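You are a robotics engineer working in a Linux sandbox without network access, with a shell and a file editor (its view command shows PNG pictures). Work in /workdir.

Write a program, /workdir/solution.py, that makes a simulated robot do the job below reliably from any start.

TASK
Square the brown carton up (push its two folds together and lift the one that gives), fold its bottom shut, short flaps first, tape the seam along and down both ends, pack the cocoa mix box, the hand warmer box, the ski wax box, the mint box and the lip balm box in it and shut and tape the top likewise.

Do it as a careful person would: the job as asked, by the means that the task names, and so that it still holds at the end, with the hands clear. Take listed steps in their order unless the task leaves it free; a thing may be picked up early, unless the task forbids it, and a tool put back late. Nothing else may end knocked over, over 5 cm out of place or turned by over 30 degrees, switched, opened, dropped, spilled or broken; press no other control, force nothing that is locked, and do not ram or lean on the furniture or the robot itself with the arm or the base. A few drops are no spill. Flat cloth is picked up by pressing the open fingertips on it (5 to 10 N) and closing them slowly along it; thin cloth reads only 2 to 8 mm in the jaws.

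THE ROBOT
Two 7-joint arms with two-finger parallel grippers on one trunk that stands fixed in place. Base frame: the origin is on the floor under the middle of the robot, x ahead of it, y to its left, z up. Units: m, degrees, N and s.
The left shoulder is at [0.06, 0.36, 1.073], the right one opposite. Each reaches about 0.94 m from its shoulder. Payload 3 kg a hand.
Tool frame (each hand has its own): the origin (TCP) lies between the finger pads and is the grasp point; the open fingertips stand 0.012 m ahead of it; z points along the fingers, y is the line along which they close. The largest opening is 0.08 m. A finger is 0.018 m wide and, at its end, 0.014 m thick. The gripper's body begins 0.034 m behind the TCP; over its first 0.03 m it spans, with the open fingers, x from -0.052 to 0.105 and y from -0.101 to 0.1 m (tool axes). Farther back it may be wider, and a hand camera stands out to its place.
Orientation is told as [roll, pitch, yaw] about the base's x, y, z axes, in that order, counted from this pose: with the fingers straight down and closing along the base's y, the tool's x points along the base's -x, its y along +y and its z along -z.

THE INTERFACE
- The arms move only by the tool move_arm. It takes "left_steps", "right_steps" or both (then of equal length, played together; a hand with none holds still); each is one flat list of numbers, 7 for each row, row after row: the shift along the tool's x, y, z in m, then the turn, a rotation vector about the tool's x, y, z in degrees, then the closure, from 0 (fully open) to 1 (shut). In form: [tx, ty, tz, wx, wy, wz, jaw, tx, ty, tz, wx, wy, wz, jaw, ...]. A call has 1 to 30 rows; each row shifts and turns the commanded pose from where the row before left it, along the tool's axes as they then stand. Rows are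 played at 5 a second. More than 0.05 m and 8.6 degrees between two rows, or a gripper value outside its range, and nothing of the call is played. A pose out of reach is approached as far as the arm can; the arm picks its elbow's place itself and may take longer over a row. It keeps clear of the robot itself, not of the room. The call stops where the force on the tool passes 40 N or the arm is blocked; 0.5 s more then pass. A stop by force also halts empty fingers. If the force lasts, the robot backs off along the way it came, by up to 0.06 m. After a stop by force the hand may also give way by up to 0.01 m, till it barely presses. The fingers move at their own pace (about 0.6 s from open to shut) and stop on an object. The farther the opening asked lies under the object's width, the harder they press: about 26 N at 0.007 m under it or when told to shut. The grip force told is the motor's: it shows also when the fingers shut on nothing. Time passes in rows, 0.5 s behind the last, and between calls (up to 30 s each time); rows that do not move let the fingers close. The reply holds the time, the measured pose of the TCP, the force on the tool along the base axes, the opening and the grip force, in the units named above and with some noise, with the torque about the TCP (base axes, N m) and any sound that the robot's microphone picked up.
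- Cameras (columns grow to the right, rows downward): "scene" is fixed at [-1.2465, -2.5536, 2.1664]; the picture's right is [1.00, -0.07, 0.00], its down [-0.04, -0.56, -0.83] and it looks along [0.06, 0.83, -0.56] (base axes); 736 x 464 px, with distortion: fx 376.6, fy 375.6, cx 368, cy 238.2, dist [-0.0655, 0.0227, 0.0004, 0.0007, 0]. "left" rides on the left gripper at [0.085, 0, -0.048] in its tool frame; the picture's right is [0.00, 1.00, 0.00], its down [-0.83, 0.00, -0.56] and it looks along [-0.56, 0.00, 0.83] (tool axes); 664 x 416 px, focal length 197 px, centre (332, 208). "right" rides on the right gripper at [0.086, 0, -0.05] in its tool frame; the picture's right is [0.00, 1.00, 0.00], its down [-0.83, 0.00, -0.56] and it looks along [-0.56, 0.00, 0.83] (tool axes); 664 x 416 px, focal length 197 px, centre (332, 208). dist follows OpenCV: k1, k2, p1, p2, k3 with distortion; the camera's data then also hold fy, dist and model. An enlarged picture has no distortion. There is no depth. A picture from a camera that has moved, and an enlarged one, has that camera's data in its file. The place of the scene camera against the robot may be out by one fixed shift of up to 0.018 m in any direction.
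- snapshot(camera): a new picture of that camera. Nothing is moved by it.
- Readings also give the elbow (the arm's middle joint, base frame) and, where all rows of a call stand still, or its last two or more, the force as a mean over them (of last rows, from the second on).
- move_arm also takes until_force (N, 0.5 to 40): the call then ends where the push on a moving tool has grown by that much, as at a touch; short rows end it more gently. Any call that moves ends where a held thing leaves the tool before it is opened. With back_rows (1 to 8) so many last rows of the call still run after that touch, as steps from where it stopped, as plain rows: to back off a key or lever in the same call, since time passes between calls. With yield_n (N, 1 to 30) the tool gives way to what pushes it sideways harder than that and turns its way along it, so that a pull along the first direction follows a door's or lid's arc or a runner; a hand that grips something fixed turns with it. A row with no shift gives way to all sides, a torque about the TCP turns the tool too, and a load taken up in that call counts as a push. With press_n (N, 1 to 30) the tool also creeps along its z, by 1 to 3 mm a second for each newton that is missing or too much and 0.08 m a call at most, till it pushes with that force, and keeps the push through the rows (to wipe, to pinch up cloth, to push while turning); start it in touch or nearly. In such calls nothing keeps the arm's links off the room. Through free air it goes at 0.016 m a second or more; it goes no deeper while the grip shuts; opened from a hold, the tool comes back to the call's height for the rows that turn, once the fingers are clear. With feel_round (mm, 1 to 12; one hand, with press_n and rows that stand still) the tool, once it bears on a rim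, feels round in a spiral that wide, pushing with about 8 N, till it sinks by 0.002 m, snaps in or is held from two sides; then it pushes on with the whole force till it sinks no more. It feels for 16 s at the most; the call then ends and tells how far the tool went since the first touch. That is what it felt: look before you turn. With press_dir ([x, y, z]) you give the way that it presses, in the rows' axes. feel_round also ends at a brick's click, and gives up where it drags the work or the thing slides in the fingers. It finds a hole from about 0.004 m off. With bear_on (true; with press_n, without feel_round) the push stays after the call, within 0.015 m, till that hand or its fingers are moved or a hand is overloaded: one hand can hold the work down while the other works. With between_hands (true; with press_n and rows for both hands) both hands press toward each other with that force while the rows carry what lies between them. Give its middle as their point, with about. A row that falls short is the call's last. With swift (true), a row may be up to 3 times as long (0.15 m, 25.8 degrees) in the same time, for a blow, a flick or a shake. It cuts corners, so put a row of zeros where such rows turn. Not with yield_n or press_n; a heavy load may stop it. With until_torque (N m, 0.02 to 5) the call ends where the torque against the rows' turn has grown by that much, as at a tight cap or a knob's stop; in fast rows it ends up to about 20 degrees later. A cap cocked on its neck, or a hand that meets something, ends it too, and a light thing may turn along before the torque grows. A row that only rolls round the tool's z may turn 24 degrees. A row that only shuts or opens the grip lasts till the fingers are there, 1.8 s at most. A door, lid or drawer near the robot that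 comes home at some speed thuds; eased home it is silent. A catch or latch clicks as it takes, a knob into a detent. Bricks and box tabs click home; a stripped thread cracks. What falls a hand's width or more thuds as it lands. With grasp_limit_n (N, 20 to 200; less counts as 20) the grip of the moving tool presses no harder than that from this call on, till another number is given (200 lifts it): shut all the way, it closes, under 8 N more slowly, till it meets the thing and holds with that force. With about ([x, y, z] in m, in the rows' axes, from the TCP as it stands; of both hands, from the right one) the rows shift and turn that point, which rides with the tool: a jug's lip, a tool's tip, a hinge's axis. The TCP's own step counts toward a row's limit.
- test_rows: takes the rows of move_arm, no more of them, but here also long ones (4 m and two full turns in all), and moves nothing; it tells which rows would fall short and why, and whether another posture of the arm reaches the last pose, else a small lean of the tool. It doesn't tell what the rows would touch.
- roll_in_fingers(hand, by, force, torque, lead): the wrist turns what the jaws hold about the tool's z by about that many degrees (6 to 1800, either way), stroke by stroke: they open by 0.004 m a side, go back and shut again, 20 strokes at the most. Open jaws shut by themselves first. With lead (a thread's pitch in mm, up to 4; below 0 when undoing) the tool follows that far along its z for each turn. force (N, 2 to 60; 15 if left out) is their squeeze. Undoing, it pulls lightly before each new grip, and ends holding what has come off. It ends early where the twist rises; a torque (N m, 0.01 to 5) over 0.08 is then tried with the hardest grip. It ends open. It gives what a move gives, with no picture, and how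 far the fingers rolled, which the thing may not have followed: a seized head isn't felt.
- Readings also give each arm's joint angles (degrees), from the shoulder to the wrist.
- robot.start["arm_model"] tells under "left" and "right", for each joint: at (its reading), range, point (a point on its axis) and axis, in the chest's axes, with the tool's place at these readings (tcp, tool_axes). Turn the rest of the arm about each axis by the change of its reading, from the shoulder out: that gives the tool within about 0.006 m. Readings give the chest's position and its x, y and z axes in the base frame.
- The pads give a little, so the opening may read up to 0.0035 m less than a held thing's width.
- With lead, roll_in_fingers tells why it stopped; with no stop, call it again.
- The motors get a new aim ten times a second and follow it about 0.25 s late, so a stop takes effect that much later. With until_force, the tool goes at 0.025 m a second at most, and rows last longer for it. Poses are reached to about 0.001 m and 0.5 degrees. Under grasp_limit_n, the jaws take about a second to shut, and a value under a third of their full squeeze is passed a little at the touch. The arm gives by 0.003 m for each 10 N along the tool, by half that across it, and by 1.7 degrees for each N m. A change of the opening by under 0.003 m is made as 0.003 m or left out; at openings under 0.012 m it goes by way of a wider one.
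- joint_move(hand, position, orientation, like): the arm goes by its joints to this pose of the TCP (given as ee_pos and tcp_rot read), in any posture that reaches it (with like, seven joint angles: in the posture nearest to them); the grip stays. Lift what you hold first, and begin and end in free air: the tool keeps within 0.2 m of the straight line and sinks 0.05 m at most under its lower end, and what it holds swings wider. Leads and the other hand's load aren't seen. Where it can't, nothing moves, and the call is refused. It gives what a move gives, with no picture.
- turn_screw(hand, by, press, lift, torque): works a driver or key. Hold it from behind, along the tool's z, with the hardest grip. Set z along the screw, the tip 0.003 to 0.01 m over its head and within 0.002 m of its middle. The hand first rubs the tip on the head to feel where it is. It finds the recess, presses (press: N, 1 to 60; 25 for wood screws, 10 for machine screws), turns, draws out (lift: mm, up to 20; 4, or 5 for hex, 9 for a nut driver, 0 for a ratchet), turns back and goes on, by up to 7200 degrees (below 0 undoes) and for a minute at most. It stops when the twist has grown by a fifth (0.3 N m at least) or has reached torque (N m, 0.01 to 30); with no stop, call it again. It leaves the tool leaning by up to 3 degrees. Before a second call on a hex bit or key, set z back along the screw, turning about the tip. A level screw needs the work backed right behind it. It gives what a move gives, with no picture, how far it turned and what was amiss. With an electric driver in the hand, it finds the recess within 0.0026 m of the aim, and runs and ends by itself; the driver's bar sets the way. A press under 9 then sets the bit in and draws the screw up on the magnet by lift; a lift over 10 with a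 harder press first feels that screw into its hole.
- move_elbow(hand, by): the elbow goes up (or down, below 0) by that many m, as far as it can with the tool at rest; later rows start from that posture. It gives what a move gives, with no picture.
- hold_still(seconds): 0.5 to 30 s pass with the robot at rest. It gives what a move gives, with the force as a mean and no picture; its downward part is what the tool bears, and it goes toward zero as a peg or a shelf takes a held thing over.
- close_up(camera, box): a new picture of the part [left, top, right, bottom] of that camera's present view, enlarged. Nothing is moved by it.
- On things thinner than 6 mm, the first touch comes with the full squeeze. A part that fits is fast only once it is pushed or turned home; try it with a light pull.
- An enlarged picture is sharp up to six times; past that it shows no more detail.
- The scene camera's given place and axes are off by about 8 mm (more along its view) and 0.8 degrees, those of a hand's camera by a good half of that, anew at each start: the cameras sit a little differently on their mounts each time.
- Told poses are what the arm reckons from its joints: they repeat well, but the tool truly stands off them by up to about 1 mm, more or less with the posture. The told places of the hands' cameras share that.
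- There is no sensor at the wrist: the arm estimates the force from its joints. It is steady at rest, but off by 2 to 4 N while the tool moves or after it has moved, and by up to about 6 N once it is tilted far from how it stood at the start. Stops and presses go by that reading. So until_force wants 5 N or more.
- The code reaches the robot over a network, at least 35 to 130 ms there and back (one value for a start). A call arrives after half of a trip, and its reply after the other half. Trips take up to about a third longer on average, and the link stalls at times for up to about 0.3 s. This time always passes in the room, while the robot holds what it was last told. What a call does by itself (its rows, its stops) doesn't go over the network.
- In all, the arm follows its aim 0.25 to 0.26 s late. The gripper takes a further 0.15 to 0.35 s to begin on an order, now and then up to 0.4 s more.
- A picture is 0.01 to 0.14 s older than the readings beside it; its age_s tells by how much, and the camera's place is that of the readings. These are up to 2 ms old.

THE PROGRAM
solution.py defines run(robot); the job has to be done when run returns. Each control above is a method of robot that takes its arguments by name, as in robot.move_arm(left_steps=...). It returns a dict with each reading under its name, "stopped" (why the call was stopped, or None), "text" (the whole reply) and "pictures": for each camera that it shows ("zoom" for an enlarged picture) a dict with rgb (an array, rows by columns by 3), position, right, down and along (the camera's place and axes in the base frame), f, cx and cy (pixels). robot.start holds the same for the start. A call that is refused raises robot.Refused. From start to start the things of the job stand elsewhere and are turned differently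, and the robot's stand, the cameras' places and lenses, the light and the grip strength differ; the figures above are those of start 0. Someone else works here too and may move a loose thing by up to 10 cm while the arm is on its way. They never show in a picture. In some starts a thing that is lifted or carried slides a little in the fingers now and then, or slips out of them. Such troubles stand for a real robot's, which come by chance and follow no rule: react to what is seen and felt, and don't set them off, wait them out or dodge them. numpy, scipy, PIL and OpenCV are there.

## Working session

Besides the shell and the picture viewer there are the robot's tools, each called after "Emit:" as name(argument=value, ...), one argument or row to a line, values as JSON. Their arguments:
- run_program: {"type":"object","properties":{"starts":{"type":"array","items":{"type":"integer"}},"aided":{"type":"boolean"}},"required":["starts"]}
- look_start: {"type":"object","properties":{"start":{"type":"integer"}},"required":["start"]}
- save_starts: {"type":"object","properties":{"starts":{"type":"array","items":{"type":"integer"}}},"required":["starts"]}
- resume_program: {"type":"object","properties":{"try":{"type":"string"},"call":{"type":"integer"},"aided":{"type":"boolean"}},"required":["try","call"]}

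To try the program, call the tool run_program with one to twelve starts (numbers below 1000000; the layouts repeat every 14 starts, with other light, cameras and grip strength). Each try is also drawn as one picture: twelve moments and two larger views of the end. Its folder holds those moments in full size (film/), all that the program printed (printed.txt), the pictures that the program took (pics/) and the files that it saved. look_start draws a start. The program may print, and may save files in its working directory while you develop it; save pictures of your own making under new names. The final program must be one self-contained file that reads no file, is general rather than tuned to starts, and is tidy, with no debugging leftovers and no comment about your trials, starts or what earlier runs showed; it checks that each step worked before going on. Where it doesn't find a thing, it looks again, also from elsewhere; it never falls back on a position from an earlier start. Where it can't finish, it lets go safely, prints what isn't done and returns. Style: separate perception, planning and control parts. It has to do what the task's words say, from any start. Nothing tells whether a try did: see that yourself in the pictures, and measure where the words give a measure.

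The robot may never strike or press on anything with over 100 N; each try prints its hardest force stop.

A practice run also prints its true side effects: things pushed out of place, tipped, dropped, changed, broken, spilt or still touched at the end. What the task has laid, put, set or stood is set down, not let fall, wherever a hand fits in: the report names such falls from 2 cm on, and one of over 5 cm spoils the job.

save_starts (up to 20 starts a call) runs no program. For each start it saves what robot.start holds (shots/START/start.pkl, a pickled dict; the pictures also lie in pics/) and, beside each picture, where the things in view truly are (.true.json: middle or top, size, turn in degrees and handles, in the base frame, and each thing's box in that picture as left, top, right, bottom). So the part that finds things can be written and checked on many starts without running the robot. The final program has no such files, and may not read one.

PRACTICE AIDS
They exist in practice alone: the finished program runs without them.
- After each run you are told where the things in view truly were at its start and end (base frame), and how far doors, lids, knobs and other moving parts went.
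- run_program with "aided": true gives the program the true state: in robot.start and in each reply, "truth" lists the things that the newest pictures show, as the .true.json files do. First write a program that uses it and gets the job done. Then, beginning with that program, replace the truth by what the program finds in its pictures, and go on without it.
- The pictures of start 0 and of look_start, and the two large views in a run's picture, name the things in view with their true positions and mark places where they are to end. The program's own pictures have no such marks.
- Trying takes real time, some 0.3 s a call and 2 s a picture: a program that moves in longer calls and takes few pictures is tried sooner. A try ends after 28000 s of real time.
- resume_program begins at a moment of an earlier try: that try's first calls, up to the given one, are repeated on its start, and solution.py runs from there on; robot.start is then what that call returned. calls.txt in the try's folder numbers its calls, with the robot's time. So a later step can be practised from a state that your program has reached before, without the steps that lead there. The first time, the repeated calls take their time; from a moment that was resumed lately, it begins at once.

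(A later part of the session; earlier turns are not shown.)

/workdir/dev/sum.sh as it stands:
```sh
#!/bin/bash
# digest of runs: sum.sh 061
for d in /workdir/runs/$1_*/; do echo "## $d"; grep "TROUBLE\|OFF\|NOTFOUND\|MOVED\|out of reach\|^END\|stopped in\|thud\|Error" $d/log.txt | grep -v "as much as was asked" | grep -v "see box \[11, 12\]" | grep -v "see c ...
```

Emit:
run_program(
  starts=[13,20,26,14,21,23],
  aided=true,
)

```text
start 13: the program ran to its end; ended at 834 s after 369 calls; force stops 0; side effects: none; picture: runs/070_start13/film.png
truly, at the start (base frame, m): brown carton middle [0.731, -0.002, 0.742], turned -99.0 degrees; cocoa mix box middle [0.866, 0.187, 0.758], turned -17.0 degrees; brown carton inside top [0.687, 0.005, 0.818], turned -99.0 degrees; hand warmer box middle [0.672, 0.302, 0.758], turned -157.0 degrees; ski wax box middle [0.637, 0.188, 0.754], turned 47.0 degrees; mint box middle [0.763, -0.333, 0.752], turned -29.0 degrees; lip balm box middle [0.88, -0.3, 0.751], turned -141.0 degrees; brown carton left bottom flap middle [0.652, 0.046, 0.748], turned to 0.0 degrees (shut 90.0, open 0.0); brown carton front bottom flap middle [0.643, 0.012, 0.742], turned to 0.0 degrees (shut 90.0, open 0.0); brown carton left wall middle [0.736, 0.032, 0.748], turned to 2.0 degrees (shut 90.0, open 0.0)
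truly, at the end (base frame, m): brown carton middle [0.689, 0.019, 0.792], turned -13.0 degrees; brown carton front top flap middle [0.681, -0.018, 0.843], turned to 90.3 degrees (shut 90.0, open 0.0); brown carton left top flap middle [0.6, -0.04, 0.839], turned to 90.0 degrees (shut 90.0, open 0.0); brown carton back top flap middle [0.664, -0.093, 0.843], turned to 90.3 degrees (shut 90.0, open 0.0); brown carton back wall middle [0.656, -0.131, 0.792], turned to 90.1 degrees (shut 90.0, open 0.0); brown carton left wall middle [0.563, -0.031, 0.792], turned to 89.9 degrees (shut 90.0, open 0.0)
truly, parts that move: brown carton left bottom flap turns from 90 (shut) to 0 (open) degrees: 0 at the start, 0 to 101.3 on the way, 89.7 at the end; brown carton front bottom flap turns from 90 (shut) to 0 (open) degrees: 0 at the start, -116.6 to 90.4 on the way, 90 at the end; brown carton left wall turns from 90 (shut) to 0 (open) degrees: 2 at the start, 2 to 135 on the way, 89.9 at the end; brown carton right bottom flap turns from 90 (shut) to 0 (open) degrees: -0 at the start, -0 to 103.6 on the way, 89.7 at the end; brown carton back bottom flap turns from 90 (shut) to 0 (open) degrees: 0 at the start, -129.2 to 90.3 on the way, 90 at the end; brown carton right wall turns from 90 (shut) to 0 (open) degrees: 2 at the start, 2 to 89.9 on the way, 89.9 at the end; brown carton back wall turns from 90 (shut) to 0 (open) degrees: 178 at the start, 45 to 178 on the way, 90.1 at the end; brown carton right top flap turns from 90 (shut) to 0 (open) degrees: -0 at the start, -0 to 102 on the way, 90 at the end

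start 20: the program ran to its end; ended at 293 s after 144 calls; force stops 4, the hardest at 55 N; side effects: none; picture: runs/070_start20/film.png
truly, at the start (base frame, m): cocoa mix box middle [0.863, 0.242, 0.758], turned 4.0 degrees; brown carton inside top [0.669, 0.093, 0.818], turned -106.0 degrees; hand warmer box middle [0.725, 0.287, 0.758], turned 5.0 degrees; ski wax box middle [0.594, 0.288, 0.754], turned 97.0 degrees; mint box middle [0.751, -0.291, 0.752], turned 48.0 degrees; lip balm box middle [0.892, -0.194, 0.751], turned -94.0 degrees; brown carton right bottom flap middle [0.579, -0.074, 0.744], turned to -0.0 degrees (shut 90.0, open 0.0); brown carton back wall middle [0.67, -0.064, 0.751], turned to 178.0 degrees (shut 90.0, open 0.0); brown carton back bottom flap middle [0.585, -0.039, 0.751], turned to 0.0 degrees (shut 90.0, open 0.0); brown carton back top flap middle [0.756, -0.089, 0.751], turned to 0.0 degrees (shut 90.0, open 0.0); red tape gun middle [0.711, -0.431, 0.769], turned 5.0 degrees; brown carton left bottom flap middle [0.641, 0.138, 0.748], turned to 0.0 degrees (shut 90.0, open 0.0); brown carton front bottom flap middle [0.627, 0.105, 0.742], turned to 0.0 degrees (shut 90.0, open 0.0); brown carton front top flap middle [0.798, 0.055, 0.742], turned to 0.0 degrees (shut 90.0, open 0.0); brown carton left wall middle [0.722, 0.114, 0.748], turned to 2.0 degrees (shut 90.0, open 0.0); brown carton left top flap middle [0.804, 0.09, 0.748], turned to 0.0 degrees (shut 90.0, open 0.0)
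truly, at the end (base frame, m): brown carton middle [0.719, 0.071, 0.742], turned -129.0 degrees; cocoa mix box middle [0.863, 0.242, 0.758], turned 4.0 degrees; hand warmer box middle [0.725, 0.288, 0.758], turned 5.0 degrees; ski wax box middle [0.594, 0.288, 0.754], turned 97.0 degrees; mint box middle [0.816, -0.25, 0.752], turned -90.0 degrees; lip balm box middle [0.641, -0.275, 0.751], turned 82.0 degrees; brown carton back bottom flap middle [0.652, 0.129, 0.895], turned to 0.2 degrees (shut 90.0, open 0.0); brown carton left bottom flap middle [0.724, 0.212, 0.819], turned to 0.1 degrees (shut 90.0, open 0.0); brown carton back wall middle [0.721, 0.073, 0.895], turned to 88.8 degrees (shut 90.0, open 0.0); brown carton right bottom flap middle [0.583, 0.038, 0.819], turned to 0.0 degrees (shut 90.0, open 0.0); red tape gun middle [0.711, -0.431, 0.769], turned 5.0 degrees; brown carton left wall middle [0.79, 0.159, 0.819], turned to 91.2 degrees (shut 90.0, open 0.0); brown carton front bottom flap middle [0.649, 0.126, 0.742], turned to 0.9 degrees (shut 90.0, open 0.0); brown carton back top flap middle [0.79, 0.017, 0.895], turned to 0.8 degrees (shut 90.0, open 0.0); brown carton right wall middle [0.649, -0.015, 0.819], turned to 91.2 degrees (shut 90.0, open 0.0); brown carton left top flap middle [0.856, 0.106, 0.819], turned to 0.1 degrees (shut 90.0, open 0.0)
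truly, parts that move: brown carton right bottom flap turns from 90 (shut) to 0 (open) degrees: -0 at the start, -0 to -0 on the way, 0 at the end; brown carton back wall turns from 90 (shut) to 0 (open) degrees: 178 at the start, 45 to 178 on the way, 88.8 at the end; brown carton back bottom flap turns from 90 (shut) to 0 (open) degrees: 0 at the start, 0 to 0.2 on the way, 0.2 at the end; brown carton back top flap turns from 90 (shut) to 0 (open) degrees: 0 at the start, 0 to 0.8 on the way, 0.8 at the end; brown carton left bottom flap turns from 90 (shut) to 0 (open) degrees: 0 at the start, 0 to 0.1 on the way, 0.1 at the end; brown carton front bottom flap turns from 90 (shut) to 0 (open) degrees: 0 at the start, 0 to 0.9 on the way, 0.9 at the end; brown carton front top flap turns from 90 (shut) to 0 (open) degrees: 0 at the start, 0 to 0.3 on the way, 0.3 at the end; brown carton left wall turns from 90 (shut) to 0 (open) degrees: 2 at the start, 2 to 135 on the way, 91.2 at the end
Trying to square the carton up: the left arm cannot reach a pose.
Trying to square the carton up: stopped in row 2 (left hand): the force on the tool passed its limit at 55 N (the readings are from after the stop); the commanded pose is now the measured one.
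Trying to square the carton up: stopped in row 2 (left hand): the force on the tool passed its limit at 51 N (the readings are from after the stop); the commanded pose is now the measured one.
Trying to square the carton up: stopped in row 24 (left hand): the force on the tool passed its limit at 42 N (the readings are from after the stop); the commanded pose is now the measured one.
Trying to square the carton up: stopped in row 2 (left hand): the force on the tool passed its limit at 51 N (the readings are from after the stop); the commanded pose is now the measured one.
Not done: square the carton up; stand the carton bottom up; spread the long bottom flaps; fold the short bottom flaps; fold the long bottom flaps; tape the bottom; put the tape gun back from the bottom; tip the carton on its end; stand the carton upright; make room for packing; spread the long top flaps; pack the cocoa mix box; pack the hand warmer box; pack the ski wax box; pack the mint box; pack the lip balm box; fold the short top flaps; fold the long top flaps; tape the top; put the tape gun back from the top.

start 26: the program ran to its end; ended at 931 s after 408 calls; force stops 0; side effects: cocoa mix box was let fall 2 cm into its place; ski wax box was let fall 3 cm into its place; picture: runs/070_start26/film.png
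truly, at the start (base frame, m): cocoa mix box middle [0.89, 0.273, 0.758], turned 105.0 degrees; brown carton inside top [0.686, -0.006, 0.818], turned -112.0 degrees; hand warmer box middle [0.656, 0.341, 0.758], turned 40.0 degrees; ski wax box middle [0.691, 0.203, 0.754], turned 26.0 degrees; mint box middle [0.601, -0.346, 0.752], turned -3.0 degrees; lip balm box middle [0.907, -0.228, 0.751], turned -169.0 degrees; brown carton back bottom flap middle [0.589, -0.129, 0.751], turned to 0.0 degrees (shut 90.0, open 0.0); brown carton back wall middle [0.671, -0.162, 0.751], turned to 178.0 degrees (shut 90.0, open 0.0); brown carton front bottom flap middle [0.645, 0.01, 0.742], turned to 0.0 degrees (shut 90.0, open 0.0); brown carton back top flap middle [0.754, -0.195, 0.751], turned to 0.0 degrees (shut 90.0, open 0.0); brown carton left bottom flap middle [0.661, 0.041, 0.748], turned to 0.0 degrees (shut 90.0, open 0.0); brown carton left wall middle [0.74, 0.01, 0.748], turned to 2.0 degrees (shut 90.0, open 0.0); brown carton front top flap middle [0.81, -0.056, 0.742], turned to 0.0 degrees (shut 90.0, open 0.0); brown carton left top flap middle [0.819, -0.022, 0.748], turned to 0.0 degrees (shut 90.0, open 0.0)
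truly, at the end (base frame, m): brown carton middle [0.686, 0.015, 0.792], turned -14.0 degrees; brown carton back top flap middle [0.659, -0.098, 0.843], turned to 90.3 degrees (shut 90.0, open 0.0); brown carton back wall middle [0.649, -0.135, 0.792], turned to 90.1 degrees (shut 90.0, open 0.0); brown carton front top flap middle [0.677, -0.022, 0.843], turned to 90.3 degrees (shut 90.0, open 0.0); red tape gun middle [0.778, -0.478, 0.769], turned -5.0 degrees; brown carton left top flap middle [0.596, -0.042, 0.839], turned to 90.0 degrees (shut 90.0, open 0.0); brown carton left wall middle [0.559, -0.033, 0.792], turned to 89.9 degrees (shut 90.0, open 0.0); brown carton right top flap middle [0.739, -0.077, 0.839], turned to 90.0 degrees (shut 90.0, open 0.0)
truly, parts that move: brown carton back bottom flap turns from 90 (shut) to 0 (open) degrees: 0 at the start, -126.3 to 90.3 on the way, 90 at the end; brown carton back wall turns from 90 (shut) to 0 (open) degrees: 178 at the start, 45 to 178 on the way, 90.1 at the end; brown carton front bottom flap turns from 90 (shut) to 0 (open) degrees: 0 at the start, -121.2 to 90.5 on the way, 90 at the end; brown carton back top flap turns from 90 (shut) to 0 (open) degrees: 0 at the start, -124 to 90.3 on the way, 90.3 at the end; brown carton left bottom flap turns from 90 (shut) to 0 (open) degrees: 0 at the start, 0 to 103.8 on the way, 89.7 at the end; brown carton left wall turns from 90 (shut) to 0 (open) degrees: 2 at the start, 2 to 135 on the way, 89.9 at the end; brown carton front top flap turns from 90 (shut) to 0 (open) degrees: 0 at the start, -121.3 to 90.5 on the way, 90.3 at the end; brown carton left top flap turns from 90 (shut) to 0 (open) degrees: 0 at the start, 0 to 102.5 on the way,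 90 at the end

start 14: the program ran to its end; ended at 941 s after 425 calls; force stops 1, the hardest at 62 N; side effects: none; picture: runs/070_start14/film.png
truly, at the start (base frame, m): cocoa mix box middle [0.782, 0.184, 0.758], turned -2.0 degrees; brown carton inside top [0.693, 0.007, 0.818], turned -111.0 degrees; hand warmer box middle [0.761, 0.281, 0.758], turned 7.0 degrees; ski wax box middle [0.648, 0.172, 0.754], turned 171.0 degrees; mint box middle [0.682, -0.379, 0.752], turned -148.0 degrees; lip balm box middle [0.856, -0.367, 0.751], turned 16.0 degrees; brown carton back wall middle [0.68, -0.149, 0.751], turned to 178.0 degrees (shut 90.0, open 0.0); brown carton back bottom flap middle [0.597, -0.116, 0.751], turned to 0.0 degrees (shut 90.0, open 0.0); brown carton left bottom flap middle [0.668, 0.054, 0.748], turned to 0.0 degrees (shut 90.0, open 0.0); brown carton back top flap middle [0.762, -0.181, 0.751], turned to 0.0 degrees (shut 90.0, open 0.0); brown carton front bottom flap middle [0.652, 0.023, 0.742], turned to 0.0 degrees (shut 90.0, open 0.0); brown carton left wall middle [0.747, 0.023, 0.748], turned to 2.0 degrees (shut 90.0, open 0.0); brown carton front top flap middle [0.817, -0.042, 0.742], turned to 0.0 degrees (shut 90.0, open 0.0); brown carton left top flap middle [0.826, -0.008, 0.748], turned to 0.0 degrees (shut 90.0, open 0.0)
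truly, at the end (base frame, m): brown carton middle [0.685, 0.015, 0.792], turned -15.0 degrees; red tape gun middle [0.742, -0.512, 0.769], turned 6.0 degrees; brown carton back top flap middle [0.655, -0.097, 0.843], turned to 90.3 degrees (shut 90.0, open 0.0); brown carton front top flap middle [0.675, -0.022, 0.843], turned to 90.3 degrees (shut 90.0, open 0.0); brown carton back wall middle [0.645, -0.134, 0.792], turned to 90.1 degrees (shut 90.0, open 0.0); brown carton left top flap middle [0.594, -0.041, 0.839], turned to 90.0 degrees (shut 90.0, open 0.0); brown carton left wall middle [0.557, -0.031, 0.792], turned to 89.9 degrees (shut 90.0, open 0.0); brown carton right top flap middle [0.736, -0.078, 0.839], turned to 90.0 degrees (shut 90.0, open 0.0)
truly, parts that move: brown carton back wall turns from 90 (shut) to 0 (open) degrees: 178 at the start, 45 to 178 on the way, 90.1 at the end; brown carton back bottom flap turns from 90 (shut) to 0 (open) degrees: 0 at the start, -124.4 to 90.3 on the way, 90 at the end; brown carton left bottom flap turns from 90 (shut) to 0 (open) degrees: 0 at the start, 0 to 100.9 on the way, 89.7 at the end; brown carton back top flap turns from 90 (shut) to 0 (open) degrees: 0 at the start, -123.1 to 90.3 on the way, 90.3 at the end; brown carton front bottom flap turns from 90 (shut) to 0 (open) degrees: 0 at the start, -121 to 90.5 on the way, 90 at the end; brown carton left wall turns from 90 (shut) to 0 (open) degrees: 2 at the start, 2 to 135 on the way, 89.9 at the end; brown carton front top flap turns from 90 (shut) to 0 (open) degrees: 0 at the start, -122.6 to 90.4 on the way, 90.3 at the end; brown carton left top flap turns from 90 (shut) to 0 (open) degrees: 0 at the start, 0 to 102.5 on the way, 90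 at the end

start 21: the program ran to its end; ended at 945 s after 416 calls; force stops 0; side effects: cocoa mix box was let fall 2 cm into its place; picture: runs/070_start21/film.png
truly, at the start (base frame, m): cocoa mix box middle [0.813, 0.282, 0.758], turned -103.0 degrees; brown carton inside top [0.666, 0.018, 0.818], turned -108.0 degrees; hand warmer box middle [0.639, 0.277, 0.758], turned -156.0 degrees; ski wax box middle [0.701, 0.181, 0.754], turned 1.0 degrees; mint box middle [0.604, -0.312, 0.752], turned 21.0 degrees; lip balm box middle [0.898, -0.24, 0.751], turned -64.0 degrees; brown carton right bottom flap middle [0.57, -0.145, 0.744], turned to -0.0 degrees (shut 90.0, open 0.0); brown carton back bottom flap middle [0.577, -0.111, 0.751], turned to 0.0 degrees (shut 90.0, open 0.0); brown carton back wall middle [0.661, -0.138, 0.751], turned to 178.0 degrees (shut 90.0, open 0.0); brown carton back top flap middle [0.746, -0.166, 0.751], turned to 0.0 degrees (shut 90.0, open 0.0); brown carton left bottom flap middle [0.638, 0.064, 0.748], turned to 0.0 degrees (shut 90.0, open 0.0); red tape gun middle [0.744, -0.477, 0.769], turned -12.0 degrees; brown carton front bottom flap middle [0.624, 0.032, 0.742], turned to 0.0 degrees (shut 90.0, open 0.0); brown carton left wall middle [0.719, 0.037, 0.748], turned to 2.0 degrees (shut 90.0, open 0.0); brown carton front top flap middle [0.793, -0.024, 0.742], turned to 0.0 degrees (shut 90.0, open 0.0)
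truly, at the end (base frame, m): brown carton middle [0.682, 0.017, 0.792], turned -16.0 degrees; red tape gun middle [0.743, -0.477, 0.769], turned -12.0 degrees; brown carton front top flap middle [0.671, -0.019, 0.843], turned to 90.3 degrees (shut 90.0, open 0.0); brown carton left top flap middle [0.593, -0.036, 0.839], turned to 90.0 degrees (shut 90.0, open 0.0); brown carton back top flap middle [0.655, -0.095, 0.843], turned to 90.3 degrees (shut 90.0, open 0.0); brown carton back wall middle [0.645, -0.132, 0.792], turned to 92.1 degrees (shut 90.0, open 0.0); brown carton left wall middle [0.556, -0.027, 0.792], turned to 87.9 degrees (shut 90.0, open 0.0); brown carton right top flap middle [0.734, -0.078, 0.839], turned to 90.0 degrees (shut 90.0, open 0.0)
truly, parts that move: brown carton right bottom flap turns from 90 (shut) to 0 (open) degrees: -0 at the start, -0 to 102.8 on the way, 89.7 at the end; brown carton back bottom flap turns from 90 (shut) to 0 (open) degrees: 0 at the start, -122.5 to 90.3 on the way, 90 at the end; brown carton back wall turns from 90 (shut) to 0 (open) degrees: 178 at the start, 45 to 178 on the way, 92.1 at the end; brown carton back top flap turns from 90 (shut) to 0 (open) degrees: 0 at the start, -123.5 to 90.3 on the way, 90.3 at the end; brown carton left bottom flap turns from 90 (shut) to 0 (open) degrees: 0 at the start, 0 to 104.1 on the way, 89.7 at the end; brown carton front bottom flap turns from 90 (shut) to 0 (open) degrees: 0 at the start, -122.3 to 90.4 on the way, 90 at the end; brown carton left wall turns from 90 (shut) to 0 (open) degrees: 2 at the start, 2 to 135 on the way, 87.9 at the end; brown carton front top flap turns from 90 (shut) to 0 (open) degrees: 0 at the start, -121.7 to 90.4 on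 the way, 90.3 at the end

start 23: the program ran to its end; ended at 962 s after 434 calls; force stops 0; side effects: cocoa mix box was let fall 2 cm into its place; picture: runs/070_start23/film.png
truly, at the start (base frame, m): brown carton middle [0.717, 0.017, 0.742], turned -93.0 degrees; cocoa mix box middle [0.899, 0.164, 0.758], turned 90.0 degrees; brown carton inside top [0.672, 0.02, 0.818], turned -93.0 degrees; hand warmer box middle [0.608, 0.223, 0.758], turned -82.0 degrees; ski wax box middle [0.784, 0.203, 0.754], turned -53.0 degrees; mint box middle [0.71, -0.298, 0.752], turned 3.0 degrees; lip balm box middle [0.838, -0.31, 0.751], turned 138.0 degrees; red tape gun middle [0.716, -0.469, 0.769], turned 11.0 degrees; brown carton back bottom flap middle [0.62, -0.128, 0.751], turned to 0.0 degrees (shut 90.0, open 0.0); brown carton left bottom flap middle [0.634, 0.057, 0.748], turned to 0.0 degrees (shut 90.0, open 0.0); brown carton back wall middle [0.709, -0.133, 0.751], turned to 178.0 degrees (shut 90.0, open 0.0); brown carton front bottom flap middle [0.628, 0.022, 0.742], turned to 0.0 degrees (shut 90.0, open 0.0); brown carton back top flap middle [0.797, -0.137, 0.751], turned to 0.0 degrees (shut 90.0, open 0.0); brown carton left wall middle [0.719, 0.052, 0.748], turned to 2.0 degrees (shut 90.0, open 0.0); brown carton left top flap middle [0.803, 0.048, 0.748], turned to 0.0 degrees (shut 90.0, open 0.0)
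truly, at the end (base frame, m): brown carton middle [0.676, 0.02, 0.792], turned -13.0 degrees; red tape gun middle [0.72, -0.467, 0.769], turned 13.0 degrees; brown carton front top flap middle [0.667, -0.017, 0.843], turned to 90.3 degrees (shut 90.0, open 0.0); brown carton left top flap middle [0.587, -0.038, 0.839], turned to 90.0 degrees (shut 90.0, open 0.0); brown carton back top flap middle [0.65, -0.092, 0.843], turned to 90.3 degrees (shut 90.0, open 0.0); brown carton back wall middle [0.641, -0.129, 0.792], turned to 90.1 degrees (shut 90.0, open 0.0); brown carton left wall middle [0.55, -0.029, 0.792], turned to 89.9 degrees (shut 90.0, open 0.0); brown carton right top flap middle [0.73, -0.071, 0.839], turned to 90.0 degrees (shut 90.0, open 0.0)
truly, parts that move: brown carton back bottom flap turns from 90 (shut) to 0 (open) degrees: 0 at the start, -123.9 to 90.3 on the way, 90 at the end; brown carton left bottom flap turns from 90 (shut) to 0 (open) degrees: 0 at the start, 0 to 102.9 on the way, 89.7 at the end; brown carton back wall turns from 90 (shut) to 0 (open) degrees: 178 at the start, 45 to 178 on the way, 90.1 at the end; brown carton front bottom flap turns from 90 (shut) to 0 (open) degrees: 0 at the start, -119 to 90.4 on the way, 90 at the end; brown carton back top flap turns from 90 (shut) to 0 (open) degrees: 0 at the start, -121 to 90.3 on the way, 90.3 at the end; brown carton left wall turns from 90 (shut) to 0 (open) degrees: 2 at the start, 2 to 135 on the way, 89.9 at the end; brown carton left top flap turns from 90 (shut) to 0 (open) degrees: 0 at the start, 0 to 101 on the way, 90 at the end; brown carton front top flap turns from 90 (shut) to 0 (open) degrees: 0 at the start, -122.6 to 90.4 on the way, 90.3 at the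 end
```

```bash
cd /workdir; dev/sum.sh 070 170
```

```text
## /workdir/runs/070_start13/
   see gun [97]: tape gun[995,-551,769] yaw6.6 tilt0 ag0.81 OFF[5,4,0]1 fl0  
   see gun [152]: tape gun[998,-552,769] yaw6.1 tilt0 ag0.81 OFF[5,2,0]0 fl0  
   see box [210]: cocoa mix box[691,-75,765] yaw11.2 tilt0 ag0.98 MOVED 0.010 1  
   see held [270]: lip balm box[618,-30,958] yaw-170.8 tilt5 ag0.87 moved[-1,0,4][-1,-5,-3] OFF[1,0,5]0 fl0  
   see gun [316]: tape gun[997,-552,769] yaw6.1 tilt0 ag0.84 OFF[4,2,0]0 fl0  
   see held [328]: tape gun[803,-96,887] yaw-164.2 tilt87 ag0.74 moved[-3,-2,6][-1,-3,-1] OFF[2,1,2]5 fl0  
   see gun [368]: tape gun[1004,-547,769] yaw7.2 tilt0 ag0.81 MOVED 0.008 1 OFF[4,3,0]0 fl0  
END call 369 t 833.6 real 1222 cpu 28
## /workdir/runs/070_start14/
  29 t59.4 take_hold>grip r[895,-340,756]F[-3,-1,1]w56 q[-13,73,21,62,-4,22,-36]  [734,-9,742]-111/0 stops so far: 1, the hardest at 62 N stopped in row 1 (right hand): t
   see held [47]: mint box[692,-378,790] yaw-85.8 tilt3 ag0.80 moved[4,1,-2][-1,2,4] OFF[-2,-2,-3]0 fl0  
   see carton [133, 134]: standing[668,-64,740] yaw-14.0 skew-0.3 [41,40,88,85,0,0,0,0] ag0.75 MOVED 0.008 0  
   see held [156]: tape gun[805,-103,961] yaw176.9 tilt89 ag0.76 moved[-1,-2,3][0,-1,-1] OFF[1,2,0]-5 fl0  
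   see held [384]: tape gun[798,-101,886] yaw-176.5 tilt88 ag0.81 moved[-1,-2,3][0,-2,0] OFF[1,0,1]9 fl0  
END call 425 t 940.5 real 1382 cpu 34
## /workdir/runs/070_start20/
   see box [24]: lip balm box[869,-274,751] yaw84.7 tilt0 ag0.97 MOVED 0.106 1  
   see carton [62, 63]: flat[700,29,740] yaw-31.8 skew87.6 [0,0,0,0,0,0,0,0] ag0.95 MOVED 0.023 16  
  73 t167.2 attempt>square l[789,180,909]F[10,9,1]w40 q[-7,78,43,27,-3,97,-111] r[695,19,899]F[-12,-12,2]w40 q[42,38,-12,99,55,24,109] l wall135 [743,105,823]-122/49 left
TROUBLE square the carton up the left arm cannot reach a pose
  75 t170.3 _logged_recover>recover r[696,24,1034]F[-1,0,-1]w40 q[58,29,-33,97,50,38,119] l wall88 [715,72,742]-128/0 heard: thud
   see carton [79, 80]: flat[714,70,740] yaw-37.9 skew2.5 [0,0,0,0,0,0,0,0] ag0.82 MOVED 0.060 6  
  89 t193.1 attempt>square l[804,176,850]F[2,-1,7]w40 q[-7,60,33,66,-29,61,-103] r[638,-30,981]F[-2,2,0]w40 q[87,40,-67,109,62,49,119]  stops so far: 1, the hardest at 55
TROUBLE square the carton up stopped in row 2 (left hand): the force on the tool passed its limit at 55 N (the readings are from after the stop); the commanded pose is no
  105 t221.1 attempt>square l[805,176,850]F[2,-1,6]w40 q[-7,60,33,66,-29,61,-104] r[639,-27,982]F[-1,1,-2]w40 q[88,41,-68,108,64,51,118]  stops so far: 2, the hardest at 
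TROUBLE square the carton up stopped in row 2 (left hand): the force on the tool passed its limit at 51 N (the readings are from after the stop); the commanded pose is no
  117 t246.3 approach>travel l[803,176,852]F[-1,0,4]w40 q[-5,60,31,65,-31,63,-102] r[642,-26,987]F[-2,1,0]w40 q[89,43,-70,108,66,52,119]  [718,71,742]-129/0 stops so far:
TROUBLE square the carton up stopped in row 24 (left hand): the force on the tool passed its limit at 42 N (the readings are from after the stop); the commanded pose is n
  133 t273.3 attempt>square l[807,176,850]F[2,-2,8]w40 q[-6,61,31,64,-27,62,-105] r[641,-25,982]F[-1,1,-3]w40 q[88,43,-69,108,65,52,119]  stops so far: 4, the hardest at 
TROUBLE square the carton up stopped in row 2 (left hand): the force on the tool passed its limit at 51 N (the readings are from after the stop); the commanded pose is no
END call 144 t 292.6 real 324 cpu 38
## /workdir/runs/070_start21/
   see box [49]: mint box[596,-390,752] yaw19.6 tilt0 ag0.97 MOVED 0.080 1  
   see held [58]: mint box[590,-375,800] yaw-90.9 tilt22 ag0.71 moved[1,0,8][0,22,-1] OFF[0,-1,8]-0 fl0  
   see gun [196]: tape gun[874,-553,769] yaw-11.5 tilt0 ag0.79 OFF[3,3,0]0 fl0  
   see held [266]: hand warmer box[691,-78,952] yaw8.5 tilt28 ag0.80 moved[1,1,-3][0,-7,-2] OFF[2,1,-4]-0 fl0  
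   see box [287]: ski wax box[620,-24,761] yaw-164.8 tilt0 ag0.94 MOVED 0.008 4  
END call 416 t 944.5 real 1369 cpu 38
## /workdir/runs/070_start23/
   see carton [137, 138]: standing[669,-68,740] yaw-14.1 skew-0.9 [42,40,85,88,0,0,0,0] ag0.81 MOVED 0.009 0  
   see gun [162]: tape gun[867,-488,769] yaw11.5 tilt0 ag0.80 OFF[3,3,0]0 fl0  
   see carton [206]: standing[669,-57,740] yaw-11.0 skew0.7 [86,94,91,83,0,0,0,0] ag0.81 MOVED 0.009 4  
   see box [304]: ski wax box[612,-32,761] yaw-166.6 tilt0 ag0.94 OFF[-4,-1,0]0 fl0  
   see held [390]: tape gun[788,-102,886] yaw-167.7 tilt87 ag0.83 moved[-1,-2,6][-1,-3,-1] OFF[1,-1,0]10 fl0  
END call 434 t 961.9 real 1380 cpu 48
## /workdir/runs/070_start26/
   see box [14, 15]: None  NOTFOUND cocoa mix box
   see box [25]: lip balm box[921,-173,751] yaw12.7 tilt0 ag0.97 MOVED 0.056 1  
   see held [48]: cocoa mix box[815,276,800] yaw-118.6 tilt5 ag0.95 moved[-1,0,2][4,-1,2] OFF[-3,6,12]1 fl0  
   see held [144]: tape gun[804,-108,960] yaw-172.3 tilt88 ag0.71 moved[-1,-1,5][0,-3,0] OFF[1,1,0]6 fl0  
   see carton [180]: standing[676,-58,740] yaw-7.7 skew1.1 [83,85,90,90,0,0,0,0] ag0.81 MOVED 0.012 7  
   see held [367]: tape gun[806,-100,885] yaw175.5 tilt89 ag0.75 moved[1,-1,2][0,-1,0] OFF[1,1,-1]4 fl0  
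   see gun [407]: tape gun[917,-538,772] yaw-4.5 tilt2 ag0.73 OFF[2,2,3]0 fl0  
END call 408 t 930.9 real 1351 cpu 36
```

```bash
cd /workdir && sed -n '/^  2[0-9] t/,/^  77 t/p' runs/070_start20/log.txt | cut -c1-230 | head -90; echo; grep -A12 "^  2[4] t" runs/070_start14/log.txt | cut -c1-330
```

```text
  20 t50.2 approach_box>approach r[896,-196,846]F[-2,2,1]w27 q[18,63,-10,64,-4,26,24]  [712,80,742]-106/0
  21 t53.5 shift>drag r[895,-196,781]F[-1,1,1]w27 q[17,71,-10,58,-4,23,25]  [712,80,742]-106/0
  22 t57.4 shift>drag r[842,-176,755]F[4,0,6]w27 q[23,65,-13,77,-5,11,30]  [738,92,745]-121/2
  23 t59.2 shift>drag r[840,-175,840]F[-2,2,0]w27 q[24,53,-12,84,-5,16,28]  [738,93,742]-122/0
   see box [24]: lip balm box[869,-274,751] yaw84.7 tilt0 ag0.97 MOVED 0.106 1  
  25 t63.4 approach>travel r[872,-276,846]F[-2,3,0]w32 q[20,61,-18,64,2,42,46]  [738,93,742]-122/0
   see box [26]: lip balm box[869,-274,751] yaw85.0 tilt0 ag0.97  
  27 t65.4 approach_box>approach r[872,-276,846]F[-2,3,0]w32 q[19,61,-18,64,2,42,46]  [738,93,742]-122/0
  28 t68.6 shift>drag r[873,-277,781]F[-1,2,0]w32 q[18,68,-18,60,3,39,47]  [738,93,742]-122/0
  29 t71.8 shift>drag r[845,-271,776]F[1,2,8]w32 q[21,63,-18,72,2,33,48]  [738,93,742]-122/0
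  30 t73.5 shift>drag r[843,-272,861]F[-3,2,-1]w32 q[23,53,-19,77,1,38,46]  [738,93,742]-122/0
   see box [31]: lip balm box[841,-269,751] yaw85.0 tilt0 ag0.97  
  32 t79.1 approach>travel r[841,-269,827]F[-2,0,0]w74 q[3,64,7,53,-7,63,-51]  [738,93,742]-122/0
   see box [33]: lip balm box[841,-270,751] yaw85.2 tilt0 ag0.97  
  34 t80.8 approach_box>approach r[841,-269,828]F[-2,0,0]w74 q[3,64,7,53,-7,63,-51]  [738,93,742]-122/0
  35 t82.8 shift>take_box r[841,-270,758]F[-1,2,1]w74 q[4,73,6,48,-7,60,-51]  [738,93,742]-122/0
  36 t84.5 take_hold>grip r[841,-270,758]F[0,2,0]w43 q[4,73,6,48,-7,60,-51]  [738,93,742]-122/0
  37 t85.6 is_holding>wait   [738,93,742]-122/0
  38 t87.2 take_box>take_hold r[841,-270,808]F[-1,1,-2]w43 q[3,66,7,52,-7,62,-51]  [738,93,742]-122/0
  39 t93.4 lay_box_down>travel r[641,-275,798]F[-1,1,-2]w43 q[27,34,-18,118,20,31,84]  [738,93,742]-122/0
   see held [40]: lip balm box[640,-277,794] yaw-79.4 tilt10 ag0.69 moved[2,0,2][0,-10,10]  
  41 t97.1 shift>lay_box_down r[641,-274,758]F[0,2,1]w40 q[18,38,-10,116,35,27,80]  [738,93,742]-122/0
  42 t98.0 let_go>grip r[641,-274,758]F[0,1,0]w75 q[18,38,-10,116,34,28,80]  [738,93,742]-122/0
  43 t99.8 lay_box_down>let_go r[641,-274,837]F[0,0,-1]w75 q[22,28,-14,120,29,34,85]  [738,93,742]-122/0
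   see box [44]: lip balm box[641,-274,751] yaw-98.3 tilt0 ag0.97  
  45 t106.8 approach>travel r[766,-273,829]F[0,0,0]w68 q[8,53,2,71,-12,68,-35]  [738,93,742]-122/0
   see box [46]: mint box[751,-291,752] yaw48.1 tilt0 ag0.97  
  47 t108.5 approach_box>approach r[767,-274,829]F[0,1,-1]w68 q[8,54,2,70,-12,68,-33]  [738,93,742]-122/0
  48 t110.4 shift>take_box r[767,-273,758]F[-1,0,-1]w68 q[8,61,2,68,-12,64,-33]  [738,93,742]-122/0
  49 t112.8 take_hold>grip r[767,-273,760]F[0,1,1]w45 q[8,61,2,68,-12,64,-33]  [738,93,742]-122/0
  50 t113.8 is_holding>wait   [738,93,742]-122/0
  51 t115.4 take_box>take_hold r[767,-273,809]F[0,0,-3]w45 q[8,56,2,70,-12,67,-33]  [738,93,742]-122/0
  52 t121.5 lay_box_down>travel r[815,-274,800]F[0,2,-2]w45 q[9,59,-8,68,27,55,79]  [738,93,742]-122/0
   see held [53]: mint box[814,-250,789] yaw-89.2 tilt0 ag0.93 moved[0,-1,-3][0,0,1]  
  54 t124.3 shift>lay_box_down r[815,-274,764]F[-1,0,-1]w45 q[9,63,-7,66,27,53,79]  [738,93,742]-122/0
  55 t125.3 let_go>grip r[816,-274,764]F[-1,0,-1]w69 q[8,64,-7,65,27,54,79]  [738,93,742]-122/0
  56 t127.1 lay_box_down>let_go r[815,-274,844]F[-1,1,-1]w69 q[9,55,-8,69,26,58,80]  [738,93,742]-122/0
   see box [57]: mint box[816,-249,752] yaw-89.7 tilt0 ag0.97  
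== square the carton up (call 57, t 127.1)
  58 t131.5 approach>travel l[751,210,835]F[0,-1,1]w40 q[-8,48,26,87,-25,51,-80] r[636,-183,836]F[0,1,0]w42 q[20,28,-4,120,44,27,84]  [738,93,742]-122/0
   see there [59, 60]: False  
  61 t135.8 search>travel l[645,186,1090]F[1,-1,-1]w80 q[-8,12,23,101,8,70,5] r[601,-152,1089]F[0,0,-2]w80 q[19,4,-1,112,14,64,19]  [738,93,742]-122/0
   see carton [62, 63]: flat[700,29,740] yaw-31.8 skew87.6 [0,0,0,0,0,0,0,0] ag0.95 MOVED 0.023 16  
  64 t140.6 approach>travel l[809,208,833]F[0,-2,0]w40 q[-6,60,28,65,-27,61,-99] r[595,-139,836]F[-1,1,-1]w40 q[24,24,0,128,45,15,104] 
   see there [65, 66]: True  
  67 t141.6 approach_carton>approach l[809,208,833]F[1,-2,0]w40 q[-6,60,28,65,-27,61,-99] r[595,-139,837]F[-1,1,0]w40 q[24,24,0,128,45,15,104]  [738,93,742]-122/0
  68 t143.7 attempt>square l[809,208,753]F[1,0,-1]w40 q[-4,69,25,61,-28,56,-99] r[595,-140,757]F[-2,1,0]w40 q[19,37,7,122,55,8,92]  [738,93,742]-122/0
  69 t145.7 attempt>square l[804,202,755]F[7,10,-1]w40 q[-4,68,25,63,-29,55,-98] r[601,-132,756]F[-8,-8,2]w40 q[21,37,5,121,54,9,95]  [742,101,743]-122/0
  70 t152.2 attempt>square l[792,181,854]F[4,3,0]w40 q[-11,71,39,48,-10,80,-110] r[652,-50,892]F[-3,-3,3]w40 q[46,30,-19,112,47,27,113] l wall99 [734,87,795]-122/29
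  71 t154.8 attempt>square l[769,143,908]F[4,3,0]w40 q[-13,70,45,49,-2,86,-109] r[673,-17,899]F[-4,-4,-1]w40 q[40,32,-10,107,60,22,102] l wall135 [722,69,823]-122/48
  72 t165.4 square>wait  l wall135 [722,68,823]-122/48
  73 t167.2 attempt>square l[789,180,909]F[10,9,1]w40 q[-7,78,43,27,-3,97,-111] r[695,19,899]F[-12,-12,2]w40 q[42,38,-12,99,55,24,109] l wall135 [743,105,823]-122/49 left hand out of reach, approached as far as the arm can: row 6 
TROUBLE square the carton up the left arm cannot reach a pose
== recover (call 73)
  74 t168.6 _logged_recover>recover r[695,18,917]F[-11,-11,-2]w40 q[43,36,-13,99,53,26,111] l wall135 [738,97,833]-121/42
  75 t170.3 _logged_recover>recover r[696,24,1034]F[-1,0,-1]w40 q[58,29,-33,97,50,38,119] l wall88 [715,72,742]-128/0 heard: thud
  76 t171.7 _logged_recover>recover l[785,172,927]F[2,-1,-1]w40 q[-6,77,43,27,-2,98,-110] l wall88 [715,72,742]-128/0
  77 t173.7 _logged_recover>recover l[746,181,1048]F[0,-2,0]w40 q[-20,55,47,57,4,93,-106] l wall88 [715,72,742]-128/0
```

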